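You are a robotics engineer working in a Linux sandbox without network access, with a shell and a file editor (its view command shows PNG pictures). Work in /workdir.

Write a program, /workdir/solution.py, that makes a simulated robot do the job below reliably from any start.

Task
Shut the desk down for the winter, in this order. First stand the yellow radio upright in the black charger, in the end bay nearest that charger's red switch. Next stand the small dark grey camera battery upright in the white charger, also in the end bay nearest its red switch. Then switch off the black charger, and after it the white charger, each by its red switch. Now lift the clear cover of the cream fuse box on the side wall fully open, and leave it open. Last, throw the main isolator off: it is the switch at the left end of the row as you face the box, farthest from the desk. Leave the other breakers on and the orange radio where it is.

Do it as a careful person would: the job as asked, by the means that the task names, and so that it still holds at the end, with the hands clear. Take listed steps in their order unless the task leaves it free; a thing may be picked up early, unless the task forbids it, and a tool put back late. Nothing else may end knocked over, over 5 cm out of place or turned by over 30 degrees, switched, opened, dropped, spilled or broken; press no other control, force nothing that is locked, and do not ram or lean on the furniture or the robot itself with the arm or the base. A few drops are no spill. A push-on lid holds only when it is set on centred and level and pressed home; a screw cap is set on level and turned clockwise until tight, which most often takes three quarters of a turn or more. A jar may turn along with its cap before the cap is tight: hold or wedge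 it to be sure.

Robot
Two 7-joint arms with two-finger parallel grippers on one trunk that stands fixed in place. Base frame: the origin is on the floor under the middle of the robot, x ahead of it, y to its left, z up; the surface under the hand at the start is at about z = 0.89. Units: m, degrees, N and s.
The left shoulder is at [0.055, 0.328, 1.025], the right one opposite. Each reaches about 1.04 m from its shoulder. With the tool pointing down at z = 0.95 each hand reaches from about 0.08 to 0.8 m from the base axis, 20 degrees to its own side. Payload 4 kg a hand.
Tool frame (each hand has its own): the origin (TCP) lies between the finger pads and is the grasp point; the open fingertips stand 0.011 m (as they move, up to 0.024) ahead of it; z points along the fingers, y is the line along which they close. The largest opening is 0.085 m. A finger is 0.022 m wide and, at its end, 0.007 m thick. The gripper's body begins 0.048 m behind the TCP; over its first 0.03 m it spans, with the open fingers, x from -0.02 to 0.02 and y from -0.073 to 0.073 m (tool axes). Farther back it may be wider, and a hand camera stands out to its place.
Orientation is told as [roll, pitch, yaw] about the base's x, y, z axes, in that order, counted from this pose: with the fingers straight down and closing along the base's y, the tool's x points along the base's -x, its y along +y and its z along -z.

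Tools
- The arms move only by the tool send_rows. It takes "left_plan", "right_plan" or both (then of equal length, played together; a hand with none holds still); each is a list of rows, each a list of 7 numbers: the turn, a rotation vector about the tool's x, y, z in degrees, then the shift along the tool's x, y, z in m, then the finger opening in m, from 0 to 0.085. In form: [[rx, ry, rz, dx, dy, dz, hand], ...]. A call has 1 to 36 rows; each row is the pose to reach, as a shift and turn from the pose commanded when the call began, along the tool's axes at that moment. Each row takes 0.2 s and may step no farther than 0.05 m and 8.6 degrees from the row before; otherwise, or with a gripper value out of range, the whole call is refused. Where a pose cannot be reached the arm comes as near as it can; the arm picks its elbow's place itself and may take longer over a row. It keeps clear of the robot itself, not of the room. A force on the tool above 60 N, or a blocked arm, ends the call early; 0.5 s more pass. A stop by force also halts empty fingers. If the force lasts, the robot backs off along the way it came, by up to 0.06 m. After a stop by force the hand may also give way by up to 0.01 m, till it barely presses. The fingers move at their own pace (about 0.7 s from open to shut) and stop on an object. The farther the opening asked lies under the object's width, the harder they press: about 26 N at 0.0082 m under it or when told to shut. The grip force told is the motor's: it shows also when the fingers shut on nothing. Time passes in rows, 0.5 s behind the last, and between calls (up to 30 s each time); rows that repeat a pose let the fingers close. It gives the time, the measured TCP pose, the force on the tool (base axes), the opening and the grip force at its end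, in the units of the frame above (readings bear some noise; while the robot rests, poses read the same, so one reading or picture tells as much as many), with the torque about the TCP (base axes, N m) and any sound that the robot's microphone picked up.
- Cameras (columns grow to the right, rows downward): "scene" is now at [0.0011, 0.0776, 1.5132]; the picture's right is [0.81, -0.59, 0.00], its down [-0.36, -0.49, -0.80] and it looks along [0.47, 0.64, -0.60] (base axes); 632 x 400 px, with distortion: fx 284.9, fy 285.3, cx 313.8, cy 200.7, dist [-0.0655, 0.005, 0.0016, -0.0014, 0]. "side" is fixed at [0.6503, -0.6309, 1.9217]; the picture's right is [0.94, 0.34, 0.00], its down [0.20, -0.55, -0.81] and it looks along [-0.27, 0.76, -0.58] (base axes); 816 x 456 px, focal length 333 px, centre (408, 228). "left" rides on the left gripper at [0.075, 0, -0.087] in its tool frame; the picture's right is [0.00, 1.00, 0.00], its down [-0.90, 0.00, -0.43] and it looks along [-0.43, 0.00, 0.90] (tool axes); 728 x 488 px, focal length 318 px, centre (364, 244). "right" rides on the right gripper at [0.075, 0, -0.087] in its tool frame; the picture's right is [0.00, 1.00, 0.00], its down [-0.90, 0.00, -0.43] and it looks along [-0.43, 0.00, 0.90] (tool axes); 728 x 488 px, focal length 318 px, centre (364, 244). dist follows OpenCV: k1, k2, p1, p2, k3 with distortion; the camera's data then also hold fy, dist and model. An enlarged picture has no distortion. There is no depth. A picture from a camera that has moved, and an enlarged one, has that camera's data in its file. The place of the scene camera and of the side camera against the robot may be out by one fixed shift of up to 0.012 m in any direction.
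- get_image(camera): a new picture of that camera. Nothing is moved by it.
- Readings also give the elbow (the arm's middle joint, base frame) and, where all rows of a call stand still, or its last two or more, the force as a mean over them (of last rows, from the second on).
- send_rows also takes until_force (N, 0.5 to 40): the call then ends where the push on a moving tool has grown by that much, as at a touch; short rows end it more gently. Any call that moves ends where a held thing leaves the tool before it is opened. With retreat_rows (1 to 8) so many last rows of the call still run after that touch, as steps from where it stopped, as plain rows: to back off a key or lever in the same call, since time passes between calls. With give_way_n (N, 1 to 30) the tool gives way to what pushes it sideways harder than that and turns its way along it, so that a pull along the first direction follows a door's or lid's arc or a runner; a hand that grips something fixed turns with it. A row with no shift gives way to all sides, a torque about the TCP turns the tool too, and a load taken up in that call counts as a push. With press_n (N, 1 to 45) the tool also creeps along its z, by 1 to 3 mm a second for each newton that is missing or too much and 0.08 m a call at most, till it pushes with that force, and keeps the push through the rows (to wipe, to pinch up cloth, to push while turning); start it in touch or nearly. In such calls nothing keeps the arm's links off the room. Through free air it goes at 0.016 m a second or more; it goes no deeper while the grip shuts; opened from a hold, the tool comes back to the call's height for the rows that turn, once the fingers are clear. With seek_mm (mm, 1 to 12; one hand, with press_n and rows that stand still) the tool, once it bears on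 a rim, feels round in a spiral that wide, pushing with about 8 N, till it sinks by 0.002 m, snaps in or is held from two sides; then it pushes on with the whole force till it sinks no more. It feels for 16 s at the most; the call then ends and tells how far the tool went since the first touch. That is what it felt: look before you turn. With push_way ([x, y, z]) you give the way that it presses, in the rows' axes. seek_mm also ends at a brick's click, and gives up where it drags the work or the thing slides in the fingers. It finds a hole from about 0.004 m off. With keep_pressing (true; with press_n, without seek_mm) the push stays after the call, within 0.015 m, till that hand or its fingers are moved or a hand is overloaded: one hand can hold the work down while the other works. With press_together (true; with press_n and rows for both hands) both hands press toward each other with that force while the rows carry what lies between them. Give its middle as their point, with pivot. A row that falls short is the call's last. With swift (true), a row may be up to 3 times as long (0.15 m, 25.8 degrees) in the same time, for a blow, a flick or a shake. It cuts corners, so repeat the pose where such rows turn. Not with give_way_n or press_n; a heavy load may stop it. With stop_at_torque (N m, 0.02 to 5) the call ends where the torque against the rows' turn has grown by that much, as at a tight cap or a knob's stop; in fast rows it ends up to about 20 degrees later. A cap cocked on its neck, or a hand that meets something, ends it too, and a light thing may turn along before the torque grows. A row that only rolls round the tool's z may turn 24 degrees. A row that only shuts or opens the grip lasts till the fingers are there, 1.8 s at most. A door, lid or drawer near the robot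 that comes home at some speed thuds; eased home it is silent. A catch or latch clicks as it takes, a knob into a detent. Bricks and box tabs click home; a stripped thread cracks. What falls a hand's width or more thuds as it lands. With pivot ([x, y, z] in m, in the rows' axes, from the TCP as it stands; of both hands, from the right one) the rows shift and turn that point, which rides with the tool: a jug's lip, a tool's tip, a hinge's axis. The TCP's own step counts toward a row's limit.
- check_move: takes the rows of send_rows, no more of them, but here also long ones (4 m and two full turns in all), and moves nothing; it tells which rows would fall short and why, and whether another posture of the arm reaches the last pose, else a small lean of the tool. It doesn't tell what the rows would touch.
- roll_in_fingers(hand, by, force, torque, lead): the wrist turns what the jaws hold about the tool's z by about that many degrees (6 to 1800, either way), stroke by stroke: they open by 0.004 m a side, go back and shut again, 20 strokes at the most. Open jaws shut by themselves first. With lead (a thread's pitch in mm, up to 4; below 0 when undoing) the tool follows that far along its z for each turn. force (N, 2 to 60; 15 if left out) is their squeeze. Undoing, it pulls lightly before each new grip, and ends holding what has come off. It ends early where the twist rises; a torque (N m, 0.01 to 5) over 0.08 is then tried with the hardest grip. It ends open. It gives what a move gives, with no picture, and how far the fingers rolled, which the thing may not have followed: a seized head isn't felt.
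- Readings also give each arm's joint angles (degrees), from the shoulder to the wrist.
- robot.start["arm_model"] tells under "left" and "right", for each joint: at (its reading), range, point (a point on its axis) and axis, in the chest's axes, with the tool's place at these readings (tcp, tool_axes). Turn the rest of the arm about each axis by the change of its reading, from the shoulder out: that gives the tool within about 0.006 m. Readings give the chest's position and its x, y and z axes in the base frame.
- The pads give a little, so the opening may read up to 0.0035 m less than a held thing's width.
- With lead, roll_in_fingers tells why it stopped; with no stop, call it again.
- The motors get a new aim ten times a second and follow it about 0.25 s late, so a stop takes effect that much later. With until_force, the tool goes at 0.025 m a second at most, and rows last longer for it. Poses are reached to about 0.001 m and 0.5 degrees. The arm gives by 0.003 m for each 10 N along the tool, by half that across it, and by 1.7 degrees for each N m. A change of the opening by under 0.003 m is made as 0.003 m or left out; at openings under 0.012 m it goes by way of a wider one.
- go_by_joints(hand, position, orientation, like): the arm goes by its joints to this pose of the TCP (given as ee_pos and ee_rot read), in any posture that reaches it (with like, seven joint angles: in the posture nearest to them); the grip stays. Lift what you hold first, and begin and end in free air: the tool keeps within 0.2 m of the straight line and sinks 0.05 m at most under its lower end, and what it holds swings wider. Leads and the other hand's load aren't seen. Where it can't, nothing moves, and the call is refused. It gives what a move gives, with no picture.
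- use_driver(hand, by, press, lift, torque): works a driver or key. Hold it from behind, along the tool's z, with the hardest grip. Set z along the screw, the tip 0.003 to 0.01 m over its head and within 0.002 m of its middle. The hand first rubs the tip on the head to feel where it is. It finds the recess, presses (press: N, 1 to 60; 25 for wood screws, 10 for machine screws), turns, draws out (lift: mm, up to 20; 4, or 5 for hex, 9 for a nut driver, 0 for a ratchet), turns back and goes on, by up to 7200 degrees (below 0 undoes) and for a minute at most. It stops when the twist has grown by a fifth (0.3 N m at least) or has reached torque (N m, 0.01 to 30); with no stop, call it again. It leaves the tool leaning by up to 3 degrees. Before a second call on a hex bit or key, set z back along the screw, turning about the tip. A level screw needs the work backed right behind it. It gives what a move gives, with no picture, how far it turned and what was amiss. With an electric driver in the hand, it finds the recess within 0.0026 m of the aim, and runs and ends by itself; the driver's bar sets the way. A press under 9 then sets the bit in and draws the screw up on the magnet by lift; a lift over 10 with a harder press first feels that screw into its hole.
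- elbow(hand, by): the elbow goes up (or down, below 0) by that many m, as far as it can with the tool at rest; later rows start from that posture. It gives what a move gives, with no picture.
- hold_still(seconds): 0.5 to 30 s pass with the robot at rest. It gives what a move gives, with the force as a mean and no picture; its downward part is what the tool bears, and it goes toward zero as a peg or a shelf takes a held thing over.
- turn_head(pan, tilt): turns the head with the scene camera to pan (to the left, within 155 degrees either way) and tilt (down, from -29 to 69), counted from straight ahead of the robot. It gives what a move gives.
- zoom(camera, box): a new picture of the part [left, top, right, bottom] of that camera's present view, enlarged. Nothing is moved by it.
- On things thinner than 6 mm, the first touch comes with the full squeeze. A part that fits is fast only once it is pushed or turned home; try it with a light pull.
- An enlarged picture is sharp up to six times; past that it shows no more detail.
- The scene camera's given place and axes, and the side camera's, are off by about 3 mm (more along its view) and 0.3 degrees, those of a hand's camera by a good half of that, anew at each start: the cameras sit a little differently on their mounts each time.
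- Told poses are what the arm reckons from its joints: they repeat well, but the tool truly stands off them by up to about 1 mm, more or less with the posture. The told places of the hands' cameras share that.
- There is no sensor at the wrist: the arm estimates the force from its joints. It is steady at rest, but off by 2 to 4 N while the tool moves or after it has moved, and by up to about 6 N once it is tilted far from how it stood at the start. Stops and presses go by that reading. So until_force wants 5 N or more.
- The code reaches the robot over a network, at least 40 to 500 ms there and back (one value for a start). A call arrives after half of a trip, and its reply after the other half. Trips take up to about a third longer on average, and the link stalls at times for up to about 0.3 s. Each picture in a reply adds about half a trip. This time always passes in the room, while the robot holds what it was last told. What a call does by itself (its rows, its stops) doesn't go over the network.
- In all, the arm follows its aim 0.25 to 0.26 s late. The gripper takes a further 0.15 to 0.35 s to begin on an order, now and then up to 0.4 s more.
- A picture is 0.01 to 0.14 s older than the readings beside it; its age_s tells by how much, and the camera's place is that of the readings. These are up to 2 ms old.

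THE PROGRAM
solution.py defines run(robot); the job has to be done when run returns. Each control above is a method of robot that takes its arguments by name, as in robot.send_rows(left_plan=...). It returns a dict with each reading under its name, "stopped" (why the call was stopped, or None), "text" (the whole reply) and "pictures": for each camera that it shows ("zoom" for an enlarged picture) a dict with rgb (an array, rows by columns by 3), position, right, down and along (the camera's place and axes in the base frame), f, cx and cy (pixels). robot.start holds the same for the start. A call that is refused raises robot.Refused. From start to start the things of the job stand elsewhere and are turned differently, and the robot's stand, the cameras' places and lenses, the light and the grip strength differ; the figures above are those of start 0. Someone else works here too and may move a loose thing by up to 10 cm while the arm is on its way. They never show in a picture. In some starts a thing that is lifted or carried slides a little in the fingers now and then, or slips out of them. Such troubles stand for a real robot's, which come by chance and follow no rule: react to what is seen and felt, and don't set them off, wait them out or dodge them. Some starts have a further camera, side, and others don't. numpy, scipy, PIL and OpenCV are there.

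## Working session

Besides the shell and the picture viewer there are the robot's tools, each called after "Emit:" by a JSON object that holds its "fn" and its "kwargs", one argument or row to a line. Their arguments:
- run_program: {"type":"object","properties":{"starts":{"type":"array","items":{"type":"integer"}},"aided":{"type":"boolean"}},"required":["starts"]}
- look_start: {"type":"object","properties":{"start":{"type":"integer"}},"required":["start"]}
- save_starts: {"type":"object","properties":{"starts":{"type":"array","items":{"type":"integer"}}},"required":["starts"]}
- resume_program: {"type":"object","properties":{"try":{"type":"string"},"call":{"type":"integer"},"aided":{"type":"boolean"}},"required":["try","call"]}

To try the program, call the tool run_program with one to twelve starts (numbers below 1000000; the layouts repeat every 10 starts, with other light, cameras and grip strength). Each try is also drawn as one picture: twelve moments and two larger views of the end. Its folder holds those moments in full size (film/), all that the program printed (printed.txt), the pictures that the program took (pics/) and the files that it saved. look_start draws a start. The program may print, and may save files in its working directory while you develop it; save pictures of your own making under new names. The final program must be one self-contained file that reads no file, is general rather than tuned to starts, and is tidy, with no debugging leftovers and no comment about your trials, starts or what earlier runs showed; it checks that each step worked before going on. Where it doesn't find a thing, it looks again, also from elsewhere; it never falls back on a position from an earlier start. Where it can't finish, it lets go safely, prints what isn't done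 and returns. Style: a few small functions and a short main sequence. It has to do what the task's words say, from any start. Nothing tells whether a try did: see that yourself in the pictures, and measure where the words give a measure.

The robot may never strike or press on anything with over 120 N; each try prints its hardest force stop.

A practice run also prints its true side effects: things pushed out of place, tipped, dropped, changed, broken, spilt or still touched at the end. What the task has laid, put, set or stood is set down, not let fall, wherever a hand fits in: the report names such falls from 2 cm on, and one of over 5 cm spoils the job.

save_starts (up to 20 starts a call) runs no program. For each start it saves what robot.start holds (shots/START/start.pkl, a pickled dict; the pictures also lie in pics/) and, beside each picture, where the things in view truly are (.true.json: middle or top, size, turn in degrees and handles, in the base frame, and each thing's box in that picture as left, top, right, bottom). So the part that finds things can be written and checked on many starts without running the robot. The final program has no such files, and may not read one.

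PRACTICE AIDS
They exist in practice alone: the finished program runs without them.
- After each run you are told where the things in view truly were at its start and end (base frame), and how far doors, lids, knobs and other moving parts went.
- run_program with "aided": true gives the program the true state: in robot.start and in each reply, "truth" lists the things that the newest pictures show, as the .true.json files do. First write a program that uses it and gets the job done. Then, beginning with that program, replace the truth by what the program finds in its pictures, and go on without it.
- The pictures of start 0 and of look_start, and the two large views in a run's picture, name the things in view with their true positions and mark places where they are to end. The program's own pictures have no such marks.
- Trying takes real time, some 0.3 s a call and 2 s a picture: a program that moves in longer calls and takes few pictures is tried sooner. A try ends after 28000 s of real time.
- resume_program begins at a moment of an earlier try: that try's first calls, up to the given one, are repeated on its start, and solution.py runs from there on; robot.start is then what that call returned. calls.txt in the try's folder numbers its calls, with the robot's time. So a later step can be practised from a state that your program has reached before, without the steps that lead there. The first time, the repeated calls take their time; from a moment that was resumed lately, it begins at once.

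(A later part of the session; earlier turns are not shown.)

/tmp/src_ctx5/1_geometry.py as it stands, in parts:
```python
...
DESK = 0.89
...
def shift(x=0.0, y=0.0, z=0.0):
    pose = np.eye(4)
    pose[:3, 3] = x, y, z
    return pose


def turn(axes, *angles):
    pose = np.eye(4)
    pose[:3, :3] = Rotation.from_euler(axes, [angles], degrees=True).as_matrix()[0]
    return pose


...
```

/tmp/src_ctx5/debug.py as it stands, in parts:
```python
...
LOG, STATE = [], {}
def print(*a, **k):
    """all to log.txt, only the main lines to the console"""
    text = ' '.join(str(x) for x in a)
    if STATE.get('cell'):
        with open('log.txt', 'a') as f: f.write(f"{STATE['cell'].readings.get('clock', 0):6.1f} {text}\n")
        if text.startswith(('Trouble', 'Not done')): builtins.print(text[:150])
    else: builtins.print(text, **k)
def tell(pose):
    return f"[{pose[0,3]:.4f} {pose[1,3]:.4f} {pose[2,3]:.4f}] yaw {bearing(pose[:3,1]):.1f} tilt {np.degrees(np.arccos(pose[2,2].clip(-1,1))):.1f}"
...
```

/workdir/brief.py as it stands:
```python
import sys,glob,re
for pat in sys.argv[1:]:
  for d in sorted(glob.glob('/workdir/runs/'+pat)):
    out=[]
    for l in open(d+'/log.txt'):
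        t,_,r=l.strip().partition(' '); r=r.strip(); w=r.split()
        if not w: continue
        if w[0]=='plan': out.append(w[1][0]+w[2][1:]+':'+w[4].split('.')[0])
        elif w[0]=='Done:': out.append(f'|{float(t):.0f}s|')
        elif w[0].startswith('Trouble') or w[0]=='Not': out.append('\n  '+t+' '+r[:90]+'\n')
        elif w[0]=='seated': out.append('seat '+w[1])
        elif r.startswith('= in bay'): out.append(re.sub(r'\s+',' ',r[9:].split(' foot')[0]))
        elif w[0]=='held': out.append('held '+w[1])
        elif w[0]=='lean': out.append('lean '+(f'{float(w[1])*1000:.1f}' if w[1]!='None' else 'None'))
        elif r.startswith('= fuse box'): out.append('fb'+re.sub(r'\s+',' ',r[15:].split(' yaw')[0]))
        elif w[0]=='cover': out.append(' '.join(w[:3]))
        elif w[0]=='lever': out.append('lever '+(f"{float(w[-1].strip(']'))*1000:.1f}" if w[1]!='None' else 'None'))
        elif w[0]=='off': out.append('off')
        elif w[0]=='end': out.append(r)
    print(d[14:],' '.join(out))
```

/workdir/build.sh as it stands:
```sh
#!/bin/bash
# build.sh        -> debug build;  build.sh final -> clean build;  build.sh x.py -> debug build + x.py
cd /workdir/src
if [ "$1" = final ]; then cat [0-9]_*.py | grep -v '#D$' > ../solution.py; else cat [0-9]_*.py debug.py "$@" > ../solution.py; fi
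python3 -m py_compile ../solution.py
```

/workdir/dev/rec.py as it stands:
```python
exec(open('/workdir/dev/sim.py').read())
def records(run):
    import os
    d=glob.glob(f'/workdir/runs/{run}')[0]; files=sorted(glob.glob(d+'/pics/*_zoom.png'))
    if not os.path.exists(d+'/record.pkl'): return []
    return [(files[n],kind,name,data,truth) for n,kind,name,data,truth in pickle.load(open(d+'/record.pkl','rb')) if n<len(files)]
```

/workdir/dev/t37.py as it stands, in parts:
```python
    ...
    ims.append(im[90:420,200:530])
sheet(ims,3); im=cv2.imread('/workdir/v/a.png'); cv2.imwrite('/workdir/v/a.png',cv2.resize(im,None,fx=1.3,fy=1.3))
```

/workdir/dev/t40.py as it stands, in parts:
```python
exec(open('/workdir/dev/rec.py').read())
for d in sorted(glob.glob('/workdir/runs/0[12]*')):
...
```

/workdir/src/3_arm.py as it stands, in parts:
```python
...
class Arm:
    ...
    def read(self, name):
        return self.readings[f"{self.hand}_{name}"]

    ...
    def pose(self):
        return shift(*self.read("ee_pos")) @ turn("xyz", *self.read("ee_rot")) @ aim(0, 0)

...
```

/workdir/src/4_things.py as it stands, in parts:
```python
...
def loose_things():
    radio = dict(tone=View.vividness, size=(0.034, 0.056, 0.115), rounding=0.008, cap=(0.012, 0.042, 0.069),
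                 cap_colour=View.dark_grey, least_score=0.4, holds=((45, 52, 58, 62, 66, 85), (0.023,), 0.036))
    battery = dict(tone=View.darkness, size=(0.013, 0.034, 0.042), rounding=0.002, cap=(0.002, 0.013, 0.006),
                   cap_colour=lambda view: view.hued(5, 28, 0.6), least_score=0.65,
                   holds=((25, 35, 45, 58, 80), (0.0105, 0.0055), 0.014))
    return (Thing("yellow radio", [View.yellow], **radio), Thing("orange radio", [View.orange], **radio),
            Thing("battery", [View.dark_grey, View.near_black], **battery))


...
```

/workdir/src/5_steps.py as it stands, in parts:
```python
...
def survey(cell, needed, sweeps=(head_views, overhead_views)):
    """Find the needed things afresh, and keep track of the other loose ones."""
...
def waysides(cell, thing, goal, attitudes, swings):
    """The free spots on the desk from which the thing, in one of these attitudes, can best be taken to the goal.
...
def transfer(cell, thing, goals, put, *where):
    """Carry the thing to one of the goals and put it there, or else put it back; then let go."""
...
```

```bash
cd /workdir; cat /tmp/s2_a.txt | tail -3; sed -i 's/holds=((45, 52, 58, 62, 66, 85)/holds=((45, 52, 58, 62, 66, 85, 115)/; s/holds=((25, 35, 45, 58, 80)/holds=((25, 35, 45, 58, 80, 115)/' src/4_things.py; cd dev; export OMP_NUM_THREADS=1; (timeout 575 python3 s1.py 1 20 1 r > /tmp/s1_r.txt 2>&1 &) ; timeout 575 python3 s1.py 2 20 1 b > /tmp/s1_b.txt 2>&1; cat /tmp/s1_r.txt; echo; cat /tmp/s1_b.txt
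```

```text
34 0 ok 31s [ 0.4   0.3  33.68] [  0.57   0.03 124.36] | l0:5 l1:3 | l0:1 W l0:9 l0:6 l0:1
35 3 ok 27s [0.47 0.3  8.74] [ 0.39  0.15 83.09] | W r0:8 r0:5 r0:2 | r0:2 r0:7 r0:1
37 8 ok 57s [  0.33   0.3  117.17] [ 0.28  0.12 54.71] | W l1:8 l1:7 l0:2 | l0:1 W l1:10 l1:7 l0:1
4 ok 32s [0.57 0.42] -89 W W l1:21 l1:8
5 ok 43s [0.45 0.36] 48 W W l0:17 l0:7
4 ok 16s [0.48 0.3 ] 175 W l2:12 l0:6
9 ok 1s [0.51 0.45] -94 r0:5
7 ok 2s [0.35 0.31] -84 r1:12
7 ok 2s [0.49 0.39] -131 r2:7
9 ok 24s [0.38 0.45] 114 W W r1:17 r0:6
5 ok 36s [0.44 0.34] -44 W W l2:19 l0:7
3 ok 21s [0.5  0.32] 32 W W r3:22 r0:9
1 ok 14s [0.39 0.48] -172 W l1:13 l0:1 r1:7
5 ok 2s [0.46 0.32] 137 l1:6
0 ok 3s [0.52 0.41] -68 l1:9
2 ok 40s [0.51 0.37] 92 W W l1:18 l0:7
3 ok 2s [0.5  0.33] -180 r1:6
0 ok 3s [0.51 0.41] -98 l1:6
5 ok 45s [0.52 0.36] 102 W W l1:17 l0:6
1 FAIL 23s [0.36 0.47] -30 W W [it is out of reach] W W [it is out of reach]
7 ok 30s [0.47 0.41] -32 W W r2:14 r0:5
2 FAIL 101s [0.54 0.42] -57 W W [it is out of reach] W W [it is out of reach]
5 FAIL 63s [0.57 0.46] 111 W W [it is out of reach] W W [it is out of reach]

8 ok 60s [0.56 0.06] -98 W W l5:27 l1:9
9 ok 4s [0.46 0.04] 99 r1:9
7 ok 33s [0.53 0.12] -69 W W r1:20 r1:12
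3 ok 2s [0.41 0.2 ] -36 r1:11
9 ok 32s [0.46 0.06] -83 W W r1:21 r1:12
4 ok 29s [0.55 0.1 ] -172 W l2:13 l0:6
0 ok 2s [0.33 0.2 ] -37 l1:12
3 ok 2s [0.42 0.21] -168 r0:11
3 ok 2s [0.4  0.18] -15 r2:13
3 ok 35s [0.41 0.13] 22 W W r1:17 r1:10
8 FAIL 86s [0.58 0.09] 82 W W [it is out of reach] W W [it is out of reach]
1 FAIL 48s [0.49 0.19] -33 W W [it is out of reach] W W [it is out of reach]
0 ok 2s [0.36 0.14] -7 l2:12
3 ok 3s [0.42 0.16] -127 r1:12
6 ok 2s [0.41 0.33] -94 r0:11
0 ok 74s [0.57 0.1 ] -157 W W l1:17 l1:10
9 ok 48s [0.43 0.04] 10 W W r1:17 r1:10
9 ok 47s [0.56 0.05] 76 W W r0:22 r1:10
1 FAIL 60s [0.5  0.17] -18 W W [it is out of reach] W W [it is out of reach]
```

```bash
cd /workdir; cat > src/t_way.py <<'E'
MODE = 'cross'
fetch0, attempt0 = fetch, attempt
def fetch(cell, thing, charger):
    if not STATE.get(thing.name):
        STATE[thing.name] = 1
        survey(cell, [thing])
        goal = Goal(0, charger.pose, (0, 180))
        standing = [turn("z", azimuth) for azimuth in (0, 40, -40)]
        lying = [shift(z=thing.size[0] / 2) @ turn("yz", 90, azimuth) for azimuth in (0, 90, -90, 180)]
        goals = waysides(cell, thing, goal, standing, (90, -90)) if MODE == 'cross' else waysides(cell, thing, goal, lying, (0,))
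        transfer(cell, thing, goals, set_down)
        print('   test: set aside', tell(thing.pose))
        if MODE != 'cross': thing.pose = shift(*thing.pose[:2, 3], DESK)
    fetch0(cell, thing, charger)
def attempt(cell, step, *things):
    return step in (take_stock, dock) and attempt0(cell, step, *things)
E
sed "s/^MODE = 'cross'/MODE = 'lying'/" src/t_way.py > src/t_lie.py; ./build.sh t_way.py
```

```text
(no output)
```

Emit:
{"fn": "run_program", "kwargs": {
  "starts": [100,102,103,108],
  "aided": true
}}

```text
start 100: the program ran to its end; ended at 204 s after 82 calls; force stops 0; side effects: none; picture: runs/021_start100/film.png
truly, at the start (base frame, m): beach radio middle [0.435, 0.308, 0.982], turned -131.0 degrees; radio charger slot four top [0.698, 0.443, 0.915], turned -90.0 degrees; camera battery middle [0.278, 0.19, 0.911], turned 109.0 degrees; camera battery charger slot four top [0.698, 0.077, 0.915], turned -90.0 degrees; radio charger switch middle [0.639, 0.42, 0.922], turned to 50.0 degrees (shut 0.0, open 50.0); camera battery charger switch middle [0.639, 0.066, 0.922], turned to 50.0 degrees (shut 0.0, open 50.0); fuse box cover middle [0.1, 0.825, 1.407], turned to -0.0 degrees (shut 0.0, open 100.0); fuse box main breaker middle [-0.016, 0.841, 1.431], turned to 28.0 degrees (shut -28.0, open 28.0); rubber stamp middle [0.388, -0.25, 0.929], turned -90.0 degrees; small pot for sun cream middle [0.488, -0.38, 0.923], turned 61.0 degrees; beach radio middle [0.478, 0.52, 0.982], turned -95.0 degrees; lantern crank middle [0.628, -0.194, 1.061], turned to 0.0 degrees (shut 0.0, open 360.0); brass token middle [0.412, -0.52, 0.895], turned -91.0 degrees; brass token middle [0.449, -0.52, 0.895], turned -88.0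 degrees; brass token middle [0.485, -0.52, 0.895], turned -94.0 degrees; brass token middle [0.413, -0.556, 0.895], turned -89.0 degrees
truly, at the end (base frame, m): beach radio middle [0.696, 0.442, 1.007], turned -90.0 degrees; radio charger slot four top [0.698, 0.443, 0.915], turned -90.0 degrees; camera battery middle [0.697, 0.077, 0.936], turned -90.0 degrees; camera battery charger slot four top [0.698, 0.077, 0.915], turned -90.0 degrees; radio charger switch middle [0.639, 0.42, 0.922], turned to 50.0 degrees (shut 0.0, open 50.0); camera battery charger switch middle [0.639, 0.066, 0.922], turned to 50.0 degrees (shut 0.0, open 50.0); fuse box cover middle [0.1, 0.825, 1.407], turned to -0.0 degrees (shut 0.0, open 100.0); camera battery charger middle [0.678, 0.17, 0.911], turned -90.0 degrees; camera battery charger plug middle [0.838, 0.1, 1.03], turned -90.0 degrees; camera battery charger cord middle [0.803, 0.118, 0.922]; wind-up lantern middle [0.628, -0.15, 0.962], turned -90.0 degrees; lantern crank middle [0.628, -0.194, 1.061], turned to 0.0 degrees (shut 0.0, open 360.0); lantern switch middle [0.543, -0.185, 0.911], turned to -0.0 degrees (shut 0.0, open 50.0); lesson card middle [0.348, -0.03, 0.89], turned -86.0 degrees; bands drawer of the desk middle [0.467, -0.05, 0.743], slid to 0.0 (shut 0.0, open 0.42); rubber stamp middle [0.388, -0.25, 0.929], turned -90.0 degrees
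truly, parts that move: radio charger switch turns from 0 (shut) to 50 (open) degrees: 50 at the start, 50 to 50 on the way, 50 at the end; camera battery charger switch turns from 0 (shut) to 50 (open) degrees: 50 at the start, 50 to 50 on the way, 50 at the end; fuse box cover turns from 0 (shut) to 100 (open) degrees: -0 at the start, -0 to -0 on the way, -0 at the end; fuse box main breaker turns from -28 (shut) to 28 (open) degrees: 28 at the start, 28 to 28 on the way, 28 at the end; lantern crank turns from 0 (shut) to 360 (open) degrees: 0 at the start, 0 to 0 on the way, 0 at the end; keys drawer of the desk slides from 0 (shut) to 420 (open) mm: 0 at the start, 0 to 0 on the way, 0 at the end; bands drawer of the desk slides from 0 (shut) to 420 (open) mm: 0 at the start, 0 to 0 on the way, 0 at the end; first aid cabinet door turns from 0 (shut) to 105 (open) degrees: 0 at the start, 0 to 0 on the way, 0 at the end
Not done: switch off the black charger.
Not done: switch off the white charger.
Not done: open the fuse box.
Not done: throw the main isolator off.

start 102: the program ran to its end; ended at 503 s after 234 calls; force stops 0; side effects: none; picture: runs/021_start102/film.png
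truly, at the start (base frame, m): beach radio middle [0.567, 0.442, 0.982], turned 97.0 degrees; radio charger slot four top [0.798, 0.543, 0.915], turned -90.0 degrees; camera battery middle [0.619, 0.168, 0.911], turned -167.0 degrees; camera battery charger slot four top [0.798, 0.177, 0.915], turned -90.0 degrees; radio charger switch middle [0.739, 0.52, 0.922], turned to 50.0 degrees (shut 0.0, open 50.0); camera battery charger switch middle [0.739, 0.166, 0.922], turned to 50.0 degrees (shut 0.0, open 50.0); fuse box cover middle [0.2, 0.925, 1.407], turned to -0.0 degrees (shut 0.0, open 100.0); fuse box main breaker middle [0.084, 0.941, 1.431], turned to 28.0 degrees (shut -28.0, open 28.0); brass token middle [0.512, -0.42, 0.895], turned -91.0 degrees; brass token middle [0.513, -0.456, 0.895], turned -89.0 degrees; rubber stamp middle [0.488, -0.15, 0.929], turned -90.0 degrees; brass token middle [0.549, -0.42, 0.895], turned -88.0 degrees; small pot for sun cream middle [0.588, -0.28, 0.923], turned 61.0 degrees; brass token middle [0.513, -0.492, 0.895], turned -88.0 degrees; brass token middle [0.549, -0.456, 0.895], turned -87.0 degrees; brass token middle [0.585, -0.42, 0.895], turned -94.0 degrees
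truly, at the end (base frame, m): beach radio middle [0.799, 0.542, 1.007], turned 91.0 degrees; radio charger slot four top [0.798, 0.543, 0.915], turned -90.0 degrees; camera battery middle [0.798, 0.177, 0.936], turned 89.0 degrees; camera battery charger slot four top [0.798, 0.177, 0.915], turned -90.0 degrees; radio charger switch middle [0.739, 0.52, 0.922], turned to 50.0 degrees (shut 0.0, open 50.0); camera battery charger switch middle [0.739, 0.166, 0.922], turned to 50.0 degrees (shut 0.0, open 50.0); fuse box cover middle [0.2, 0.925, 1.407], turned to -0.0 degrees (shut 0.0, open 100.0); camera battery charger middle [0.778, 0.27, 0.911], turned -90.0 degrees; camera battery charger plug middle [0.938, 0.2, 1.03], turned -90.0 degrees; camera battery charger cord middle [0.903, 0.218, 0.922]; wind-up lantern middle [0.728, -0.05, 0.962], turned -90.0 degrees; lantern crank middle [0.728, -0.094, 1.061], turned to 0.0 degrees (shut 0.0, open 360.0); lantern switch middle [0.643, -0.085, 0.911], turned to -0.0 degrees (shut 0.0, open 50.0); lesson card middle [0.448, 0.07, 0.89], turned -86.0 degrees; bands drawer of the desk middle [0.567, 0.05, 0.743], slid to 0.0 (shut 0.0, open 0.42); rubber stamp middle [0.488, -0.15, 0.929], turned -90.0 degrees
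truly, parts that move: radio charger switch turns from 0 (shut) to 50 (open) degrees: 50 at the start, 50 to 50 on the way, 50 at the end; camera battery charger switch turns from 0 (shut) to 50 (open) degrees: 50 at the start, 50 to 50 on the way, 50 at the end; fuse box cover turns from 0 (shut) to 100 (open) degrees: -0 at the start, -0 to -0 on the way, -0 at the end; fuse box main breaker turns from -28 (shut) to 28 (open) degrees: 28 at the start, 28 to 28 on the way, 28 at the end; fuse box sockets breaker turns from -28 (shut) to 28 (open) degrees: 28 at the start, 28 to 28 on the way, 28 at the end; fuse box lights breaker turns from -28 (shut) to 28 (open) degrees: 28 at the start, 28 to 28 on the way, 28 at the end; keys drawer of the desk slides from 0 (shut) to 420 (open) mm: 0 at the start, 0 to 0 on the way, 0 at the end; bands drawer of the desk slides from 0 (shut) to 420 (open) mm: 0 at the start, 0 to 0 on the way, 0 at the end
Trouble: the yellow radio does not go into its bay.
Trouble: the yellow radio does not go into its bay.
Trouble: stopped in row 8 (left hand): the held thing left the tool; the commanded pose is now the measured one.
Not done: switch off the black charger.
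Not done: switch off the white charger.
Not done: open the fuse box.
Not done: throw the main isolator off.

start 103: the program ran to its end; ended at 257 s after 111 calls; force stops 0; side effects: none; picture: runs/021_start103/film.png
truly, at the start (base frame, m): beach radio middle [0.614, -0.432, 0.982], turned -87.0 degrees; radio charger slot four top [0.877, -0.464, 0.915], turned -135.0 degrees; camera battery middle [0.471, -0.389, 0.911], turned -53.0 degrees; camera battery charger slot four top [0.619, -0.722, 0.915], turned -135.0 degrees; radio charger switch middle [0.819, -0.437, 0.922], turned to 50.0 degrees (shut 0.0, open 50.0); camera battery charger switch middle [0.569, -0.688, 0.922], turned to 50.0 degrees (shut 0.0, open 50.0); fuse box cover middle [0.725, 0.23, 1.407], turned to -0.0 degrees (shut 0.0, open 100.0); fuse box main breaker middle [0.654, 0.323, 1.431], turned to 28.0 degrees (shut -28.0, open 28.0); lesson card middle [0.296, -0.55, 0.89], turned -131.0 degrees; fuse box lights breaker middle [0.676, 0.308, 1.429], turned to 28.0 degrees (shut -28.0, open 28.0); fuse box sockets breaker middle [0.688, 0.295, 1.429], turned to 28.0 degrees (shut -28.0, open 28.0); beach radio middle [0.776, -0.253, 0.982], turned -140.0 degrees
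truly, at the end (base frame, m): beach radio middle [0.876, -0.462, 1.007], turned -136.0 degrees; radio charger slot four top [0.877, -0.464, 0.915], turned -135.0 degrees; camera battery middle [0.618, -0.721, 0.936], turned -135.0 degrees; camera battery charger slot four top [0.619, -0.722, 0.915], turned -135.0 degrees; radio charger switch middle [0.819, -0.437, 0.922], turned to 50.0 degrees (shut 0.0, open 50.0); camera battery charger switch middle [0.569, -0.688, 0.922], turned to 50.0 degrees (shut 0.0, open 50.0); fuse box cover middle [0.725, 0.23, 1.407], turned to -0.0 degrees (shut 0.0, open 100.0); camera battery charger middle [0.67, -0.642, 0.911], turned -135.0 degrees; camera battery charger plug middle [0.734, -0.804, 1.03], turned -135.0 degrees; camera battery charger cord middle [0.722, -0.767, 0.922]; wind-up lantern middle [0.409, -0.833, 0.962], turned -135.0 degrees; lantern crank middle [0.378, -0.864, 1.061], turned to 0.0 degrees (shut 0.0, open 360.0); lesson card middle [0.296, -0.55, 0.89], turned -131.0 degrees; bands drawer of the desk middle [0.366, -0.648, 0.743], slid to 0.0 (shut 0.0, open 0.42); rubber stamp middle [0.168, -0.734, 0.929], turned -135.0 degrees
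truly, parts that move: radio charger switch turns from 0 (shut) to 50 (open) degrees: 50 at the start, 50 to 50 on the way, 50 at the end; camera battery charger switch turns from 0 (shut) to 50 (open) degrees: 50 at the start, 50 to 50 on the way, 50 at the end; fuse box cover turns from 0 (shut) to 100 (open) degrees: -0 at the start, -0 to -0 on the way, -0 at the end; fuse box main breaker turns from -28 (shut) to 28 (open) degrees: 28 at the start, 28 to 28 on the way, 28 at the end; fuse box lights breaker turns from -28 (shut) to 28 (open) degrees: 28 at the start, 28 to 28 on the way, 28 at the end; fuse box sockets breaker turns from -28 (shut) to 28 (open) degrees: 28 at the start, 28 to 28 on the way, 28 at the end; lantern switch turns from 0 (shut) to 50 (open) degrees: -0 at the start, -0 to -0 on the way, -0 at the end; lantern crank turns from 0 (shut) to 360 (open) degrees: 0 at the start, 0 to 0 on the way, 0 at the end
Not done: switch off the black charger.
Not done: switch off the white charger.
Not done: open the fuse box.
Not done: throw the main isolator off.

start 108: the program ran to its end; ended at 227 s after 100 calls; force stops 0; side effects: none; picture: runs/021_start108/film.png
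truly, at the start (base frame, m): beach radio middle [0.405, 0.372, 0.982], turned 161.0 degrees; radio charger slot four top [0.698, 0.543, 0.915], turned -90.0 degrees; camera battery middle [0.564, 0.22, 0.911], turned -159.0 degrees; camera battery charger slot four top [0.698, 0.177, 0.915], turned -90.0 degrees; camera battery charger switch middle [0.639, 0.166, 0.922], turned to 50.0 degrees (shut 0.0, open 50.0); fuse box cover middle [0.1, 0.925, 1.407], turned to -0.0 degrees (shut 0.0, open 100.0); fuse box main breaker middle [-0.016, 0.941, 1.431], turned to 28.0 degrees (shut -28.0, open 28.0); small pot for sun cream middle [0.488, -0.28, 0.923], turned 61.0 degrees; brass token middle [0.412, -0.42, 0.895], turned -91.0 degrees; brass token middle [0.449, -0.42, 0.895], turned -88.0 degrees; brass token middle [0.413, -0.456, 0.895], turned -89.0 degrees; brass token middle [0.485, -0.42, 0.895], turned -94.0 degrees; brass token middle [0.449, -0.456, 0.895], turned -87.0 degrees; rubber stamp middle [0.388, -0.15, 0.929], turned -90.0 degrees; brass token middle [0.413, -0.492, 0.895], turned -88.0 degrees; brass token middle [0.484, -0.457, 0.895], turned -89.0 degrees
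truly, at the end (base frame, m): beach radio middle [0.698, 0.542, 1.007], turned 90.0 degrees; radio charger slot four top [0.698, 0.543, 0.915], turned -90.0 degrees; camera battery middle [0.697, 0.178, 0.936], turned 90.0 degrees; camera battery charger slot four top [0.698, 0.177, 0.915], turned -90.0 degrees; radio charger switch middle [0.639, 0.52, 0.922], turned to 50.0 degrees (shut 0.0, open 50.0); camera battery charger switch middle [0.639, 0.166, 0.922], turned to 50.0 degrees (shut 0.0, open 50.0); fuse box cover middle [0.1, 0.925, 1.407], turned to -0.0 degrees (shut 0.0, open 100.0); camera battery charger middle [0.678, 0.27, 0.911], turned -90.0 degrees; camera battery charger plug middle [0.838, 0.2, 1.03], turned -90.0 degrees; camera battery charger cord middle [0.803, 0.218, 0.922]; wind-up lantern middle [0.628, -0.05, 0.962], turned -90.0 degrees; lantern crank middle [0.628, -0.094, 1.061], turned to 0.0 degrees (shut 0.0, open 360.0); lantern switch middle [0.543, -0.085, 0.911], turned to -0.0 degrees (shut 0.0, open 50.0); lesson card middle [0.348, 0.07, 0.89], turned -86.0 degrees; bands drawer of the desk middle [0.467, 0.05, 0.743], slid to 0.0 (shut 0.0, open 0.42); rubber stamp middle [0.388, -0.15, 0.929], turned -90.0 degrees
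truly, parts that move: camera battery charger switch turns from 0 (shut) to 50 (open) degrees: 50 at the start, 50 to 50 on the way, 50 at the end; fuse box cover turns from 0 (shut) to 100 (open) degrees: -0 at the start, -0 to -0 on the way, -0 at the end; fuse box main breaker turns from -28 (shut) to 28 (open) degrees: 28 at the start, 28 to 28 on the way, 28 at the end; radio charger switch turns from 0 (shut) to 50 (open) degrees: 50 at the start, 50 to 50 on the way, 50 at the end; desk bell plunger slides from 0 (shut) to 3 (open) mm: -0 at the start, -0 to -0 on the way, -0 at the end; bands drawer of the desk slides from 0 (shut) to 420 (open) mm: 0 at the start, 0 to 0 on the way, 0 at the end; lantern switch turns from 0 (shut) to 50 (open) degrees: -0 at the start, -0 to -0 on the way, -0 at the end; keys drawer of the desk slides from 0 (shut) to 420 (open) mm: 0 at the start, 0 to 0 on the way, 0 at the end
Trouble: it is out of reach.
Trouble: stopped in row 5 (left hand): the held thing left the tool; the commanded pose is now the measured one.
Not done: switch off the black charger.
Not done: switch off the white charger.
Not done: open the fuse box.
Not done: throw the main isolator off.
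```

```bash
cd /workdir; python3 brief.py '021*'; sed -n '1,200p' runs/021_start102/log.txt | grep -v "orange\|plan\|lamps" | sed -n '14,75p' | cut -c1-170
```

```text
021_start100 l0:1 r0:2 |12s| l1:9 held 0.90 l0:2 l0:5 held 0.93 seat -1.4 [-3. -1.] yaw 0.0 tilt 1 l0:3 |101s| l0:1 l0:8 held 0.95 l0:1 l0:6 held 0.91 seat -1.8 [-1. -0.] yaw 0.0 tilt 2 l0:1 |204s| 
  204.2 Not done: switch off the black charger.
 
  204.2 Not done: switch off the white charger.
 
  204.2 Not done: open the fuse box.
 
  204.2 Not done: throw the main isolator off.
 end real 428
021_start102 l0:1 r0:2 |28s| l2:9 held 0.92 l0:1 l0:5 held 0.93 seat 20.9 [2. 1.] yaw 0.0 tilt 1 held 0.96 seat 21.6 [6. 0.9] yaw 1.0 tilt 1 held 0.97 seat 21.1 [1. 1.] yaw 1.0 tilt 1 held 0.97 seat 21.9 [ 4. -2.1] yaw 1.0 tilt 0 held 0.96 seat 21.2 [4. 4.] yaw 0.0 tilt 0 held 0.94 seat 21.1 [7. 1.9] yaw 0.0 tilt 0 
  182.5 Trouble: the yellow radio does not go into its bay.
 l0:1 l0:5 held 0.95 seat 21.1 [3. 2.] yaw 2.0 tilt 0 held 0.93 seat 21.7 [5. 2.] yaw 2.0 tilt 0 held 0.97 seat 21.0 [2. 1.] yaw 2.0 tilt 1 held 0.95 seat 20.9 [ 2. -0.] yaw 1.0 tilt 2 held 0.98 seat 20.1 [2. 2.] yaw 1.0 tilt 1 held 0.95 seat 20.0 [6. 0.9] yaw 1.0 tilt 1 
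  284.6 Trouble: the yellow radio does not go into its bay.
 l0:1 l0:5 
  320.9 Trouble: stopped in row 8 (left hand): the held thing left the tool; the commanded pose is
 l0:1 l1:6 held 0.95 seat 20.3 [2. 1.] yaw 2.0 tilt 1 held 0.93 seat 19.9 [5. 0.9] yaw 2.0 tilt 0 held 0.97 seat 2.9 [-1. -1.] yaw 1.0 tilt 1 l0:1 |387s| l0:1 l0:9 held 0.91 l0:1 l0:6 held 0.89 seat 0.6 [0. 0.] yaw -2.0 tilt 1 l0:1 |502s| 
  502.4 Not done: switch off the black charger.
 
  502.4 Not done: switch off the white charger.
 
  502.4 Not done: open the fuse box.
 
  502.4 Not done: throw the main isolator off.
 end real 1138
021_start103 l0:1 r0:2 |43s| l1:9 held 0.87 l0:1 r0:5 held 0.95 seat 19.0 [2.1 0.7] yaw -1.0 tilt 1 held 0.98 seat 17.8 [2.8 1.4] yaw 0.0 tilt 1 held 0.98 seat 0.3 [-2.1 0.7] yaw -1.0 tilt 0 r0:2 |155s| r0:1 r0:8 held 0.90 r0:1 r0:6 held 0.88 seat 0.2 [0. 0.] yaw 0.0 tilt 0 r0:1 |257s| 
  256.9 Not done: switch off the black charger.
 
  256.9 Not done: switch off the white charger.
 
  256.9 Not done: open the fuse box.
 
  256.9 Not done: throw the main isolator off.
 end real 524
021_start108 l0:1 r0:2 |28s| 
  29.7 Trouble: it is out of reach.
 l2:6 
  80.3 Trouble: stopped in row 5 (left hand): the held thing left the tool; the commanded pose is
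 l0:1 l0:5 held 0.97 seat -0.0 [-2. -1.] yaw 0.0 tilt 2 l0:3 |129s| l0:1 off l1:9 held 0.81 l0:1 l0:6 held 0.80 seat -1.4 [-1. 0.] yaw 0.0 tilt 0 l0:1 |227s| 
  226.8 Not done: switch off the black charger.
 
  226.8 Not done: switch off the white charger.
 
  226.8 Not done: open the fuse box.
 
  226.8 Not done: throw the main isolator off.
 end real 460
  84.2    test: set aside [0.4302 0.3410 0.8900] yaw -130.1 tilt 0.0
  92.0    yellow radio: score 0.96 [0.4177 0.3332 0.8900] yaw -129.7 tilt 0.0 [0.96, 0.94, 0.67, 0.41]
  92.0    battery: score 1.00 [0.6098 0.1673 0.8900] yaw 12.0 tilt 0.0 [1.0, 1.0, 1.0, 1.0]
 100.9    yellow radio: score 0.74 [0.4295 0.3326 0.8900] yaw 50.2 tilt 0.0 [0.74, 0.35]
 100.9       = yellow radio err [-4.2 -0.4  0. ] yaw 0.2 tilt 0.0/0 foot 0.89
 103.2    yellow radio: score 0.70 [0.4299 0.3332 0.8900] yaw 50.3 tilt 0.0 [0.7, 0.69, 0.5]
 103.2       = yellow radio err [-4.1 -1.2  0. ] yaw 0.3 tilt 0.0/0 foot 0.89
 113.0       = yellow radio err [-3.7 -0.3  1.5] yaw -0.3 tilt 0.2/1 foot 0.951
 113.0    held 0.93
 113.0       = yellow radio err [-6.7 -0.9 -3.3] yaw -0.3 tilt 0.3/1 foot 0.951
 113.0       = black charger err [ 8.7  1.  -5.8] yaw 0.4 now 50.0
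 118.1    seated 20.9 F [0.6, -1.7, -3.5] off [ 0.1 -0.  -0.2 -0.5  0.7 20.9] side 180
 118.1       = in bay [2. 1.] yaw 0.0 tilt 1 foot 0.932
 120.4       = yellow radio err [-6.5  0.4 -2.4] yaw -0.4 tilt 0.2/1 foot 0.951
 120.4    held 0.96
 120.4       = yellow radio err [-5.5 -0.6 -2. ] yaw -0.4 tilt 0.2/1 foot 0.951
 120.4       = black charger err [ 9.3  1.4 -6.2] yaw 0.5 now 50.0
 125.6    seated 21.6 F [-0.6, 0.4, -2.6] off [-0.1 -0.5  0.   3.   0.8 21.7] side 180
 125.6       = in bay [6.  0.9] yaw 1.0 tilt 1 foot 0.932
 127.6       = yellow radio err [-4.7 -1.8 -2.2] yaw -0.2 tilt 0.5/1 foot 0.951
 127.6    held 0.97
 127.6       = yellow radio err [-4.9 -1.1 -2.4] yaw -0.2 tilt 0.5/1 foot 0.951
 127.6       = black charger err [ 9.   1.3 -5.9] yaw 0.7 now 50.0
 132.7    seated 21.1 F [0.1, 0.7, -1.3] off [ 0.1 -0.   0.  -1.8  0.6 21.1] side 180
 132.7       = in bay [1. 1.] yaw 1.0 tilt 1 foot 0.932
 134.7       = yellow radio err [-4.7 -0.4 -2.2] yaw -0.0 tilt 0.3/1 foot 0.952
 134.7    held 0.97
 134.7       = yellow radio err [-4.7 -0.2 -1.8] yaw -0.0 tilt 0.9/1 foot 0.952
 134.7       = black charger err [ 9.6  0.7 -5.9] yaw 0.8 now 50.0
 139.7    seated 21.9 F [0.7, 2.0, -1.8] off [-0.1 -0.2 -0.1  0.5 -2.7 21.9] side 180
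 139.7       = in bay [ 4.  -2.1] yaw 1.0 tilt 0 foot 0.933
 141.9       = yellow radio err [-5.1 -0.1 -1.8] yaw -0.2 tilt 0.5/1 foot 0.952
 141.9    held 0.96
 141.9       = yellow radio err [-4.9 -0.1 -2.1] yaw -0.2 tilt 0.5/1 foot 0.952
 141.9       = black charger err [ 8.7  0.3 -5.4] yaw 0.6 now 50.0
 147.1    seated 21.2 F [0.6, -1.0, -2.5] off [-0.1 -0.6 -0.2  1.1  2.3 21.3] side 180
 147.1       = in bay [4. 4.] yaw 0.0 tilt 0 foot 0.933
 149.9       = yellow radio err [-5.1 -0.8 -2.3] yaw -0.0 tilt 0.6/1 foot 0.952
 149.9    held 0.94
 149.9       = yellow radio err [-4.6 -0.4 -2.8] yaw -0.0 tilt 0.5/1 foot 0.952
 149.9       = black charger err [ 8.6  0.6 -6. ] yaw 0.5 now 50.0
 156.0    seated 21.1 F [-0.1, 0.1, -4.4] off [-0.1 -0.5 -0.   4.2  0.3 21.2] side 180
 156.0       = in bay [7.  1.9] yaw 0.0 tilt 0 foot 0.933
 182.5 Trouble: the yellow radio does not go into its bay.
 188.0    yellow radio: score 0.94 [0.4197 0.3329 0.8900] yaw -130.5 tilt 0.0 [0.94, 0.94, 0.66, 0.37]
 188.0    battery: score 1.00 [0.6096 0.1671 0.8900] yaw 12.0 tilt 0.0 [1.0, 1.0, 1.0, 1.0]
 193.9    yellow radio: score 0.94 [0.4200 0.3329 0.8900] yaw -130.4 tilt 0.0 [0.94, 0.94, 0.44, 0.36]
 193.9    battery: score 1.00 [0.6100 0.1674 0.8900] yaw -167.7 tilt 0.0 [1.0, 1.0, 1.0, 1.0]
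 202.5    yellow radio: score 0.74 [0.4321 0.3323 0.8900] yaw -130.3 tilt 0.0 [0.74, 0.34]
 202.5       = yellow radio err [-4.8 -0.6  0. ] yaw -0.3 tilt 0.0/0 foot 0.89
 204.9    yellow radio: score 0.71 [0.4320 0.3323 0.8900] yaw -131.9 tilt 0.0 [0.71, 0.71, 0.51]
 204.9       = yellow radio err [-4.7 -0.7  0. ] yaw -1.9 tilt 0.0/0 foot 0.89
 215.3       = yellow radio err [-3.8  0.1 -0.9] yaw -1.5 tilt 0.2/0 foot 0.956
 215.3    held 0.95
 215.3       = yellow radio err [-5.8  0.5 -2.6] yaw -1.5 tilt 0.3/0 foot 0.956
 215.3       = black charger err [ 8.9  1.  -5.6] yaw 0.6 now 50.0
 220.6    seated 21.1 F [1.2, -2.2, -1.2] off [-0.2  0.1 -0.1 -0.5  0.4 21.1] side 180
 220.6       = in bay [3. 2.] yaw 2.0 tilt 0 foot 0.933
 222.7       = yellow radio err [-5.9  0.2 -3. ] yaw -1.6 tilt 0.2/0 foot 0.955
 222.7    held 0.93
 222.7       = yellow radio err [-6.  -0.6 -2.5] yaw -1.6 tilt 0.2/0 foot 0.955
 222.7       = black charger err [ 9.2  1.1 -6. ] yaw 0.4 now 50.0
```

```bash
cd /workdir; grep -n "lamps\|charger err" runs/021_start102/log.txt | head -12 | cut -c1-150;  grep -n "lamps\|charger err" runs/021_start102/log.txt | tail -14 | cut -c1-150; cd dev; cat > t42.py <<'E'
exec(open('/workdir/dev/rec.py').read())
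R=[r for r in records('021_start102') if r[1] in('refit','held')]
print([(r[0][-12:-9],r[1]) for r in R[:6]])
a=[cv2.imread(r[0]) for r in R[1:3]]
print(a[0].shape,a[1].shape); print(open(R[2][0].replace('.png','.json')).read())
cv2.imwrite('/workdir/v/a.png',np.hstack([cv2.resize(x,(int(x.shape[1]*480/x.shape[0]),480)) for x in a]))
print([ (t['name'],t.get('box')) for t in R[2][4]])
E
python3 t42.py
```

```text
4:  18.0    white charger: 3 lamps, err 1.5 [0.7270 0.3620 0.9145] yaw -90.1 tilt 0.0
5:  18.0    white charger: 3 lamps, err 1.5 [0.7271 0.4240 0.9145] yaw -90.1 tilt 0.0
6:  18.0    white charger: 3 lamps, err 1.5 [0.7913 0.2379 0.9145] yaw 89.9 tilt 0.0
7:  18.0    white charger: 3 lamps, err 1.5 [0.7912 0.1759 0.9145] yaw 89.9 tilt 0.0
9:  27.9    black charger: 3 lamps, err 0.2 [0.7908 0.6252 0.9153] yaw 89.9 tilt 0.0
10:  27.9    black charger: 3 lamps, err 0.2 [0.7906 0.5402 0.9153] yaw 89.9 tilt 0.0
38: 113.0    black charger: 2 lamps, err 0.3 [0.8065 0.5445 0.9092] yaw 90.4 tilt 0.0
39: 113.0       = black charger err [ 8.7  1.  -5.8] yaw 0.4 now 50.0
45: 120.4    black charger: 2 lamps, err 0.1 [0.8070 0.5451 0.9088] yaw 90.5 tilt 0.0
46: 120.4       = black charger err [ 9.3  1.4 -6.2] yaw 0.5 now 50.0
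52: 127.6    black charger: 2 lamps, err 0.0 [0.8067 0.5452 0.9091] yaw 90.7 tilt 0.0
53: 127.6       = black charger err [ 9.   1.3 -5.9] yaw 0.7 now 50.0
140: 294.5    black charger: 3 lamps, err 0.4 [0.7914 0.6258 0.9145] yaw 89.5 tilt 0.0
141: 294.5    black charger: 3 lamps, err 0.4 [0.7907 0.5408 0.9145] yaw 89.5 tilt 0.0
156: 329.0    black charger: 3 lamps, err 0.5 [0.7909 0.6252 0.9152] yaw 89.9 tilt 0.0
157: 329.0    black charger: 3 lamps, err 0.5 [0.7907 0.5402 0.9152] yaw 89.9 tilt 0.0
170: 352.7    black charger: 2 lamps, err 0.3 [0.8054 0.5435 0.9102] yaw 90.4 tilt 0.0
171: 352.7       = black charger err [ 7.6  0.  -4.8] yaw 0.4 now 50.0
177: 360.4    black charger: 2 lamps, err 0.1 [0.8062 0.5445 0.9098] yaw 90.7 tilt 0.0
178: 360.4       = black charger err [ 8.5  0.6 -5.2] yaw 0.7 now 50.0
184: 367.9    black charger: 2 lamps, err 0.1 [0.8054 0.5435 0.9104] yaw 90.7 tilt 0.0
185: 367.9       = black charger err [ 7.7 -0.3 -4.6] yaw 0.7 now 50.0
189: 387.1    black charger: 2 lamps, err 0.3 [0.8047 0.5447 0.9075] yaw 90.6 tilt 0.0
215: 485.1    white charger: 3 lamps, err 0.3 [0.8019 0.1798 0.9096] yaw 90.5 tilt 0.0
216: 485.1       = white charger err [ 4.   2.2 -5.4] yaw 0.5 now 50.0
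220: 502.4    white charger: 3 lamps, err 0.7 [0.8023 0.1793 0.9091] yaw 90.4 tilt 0.0
[('040', 'held'), ('061', 'held'), ('062', 'refit'), ('068', 'held'), ('069', 'refit'), ('075', 'held')]
(488, 728, 3) (488, 728, 3)
{"position": [0.5947, 0.5004, 1.0556], "right": [0.0073, 1.0, 0.0023], "down": [0.3354, -0.0046, 0.942], "along": [0.942, -0.0061, -0.3354], "f": 318.1, "cx": 364.0, "cy": 244.0, "age_s": 0.033}
[('beach radio', None), ('radio charger slot four', None), ('camera battery', None), ('camera battery charger slot four', None), ('radio charger switch', None), ('camera battery charger switch', None), ('fuse box cover', None), ('fuse box main breaker', None), ('beach radio', None), ('radio charger', None), ('radio charger plug', None), ('radio charger cord', None), ('camera battery charger', None), ('keys drawer of the desk', None), ('camera battery charger cord', None), ('camera battery charger plug', None)]
```

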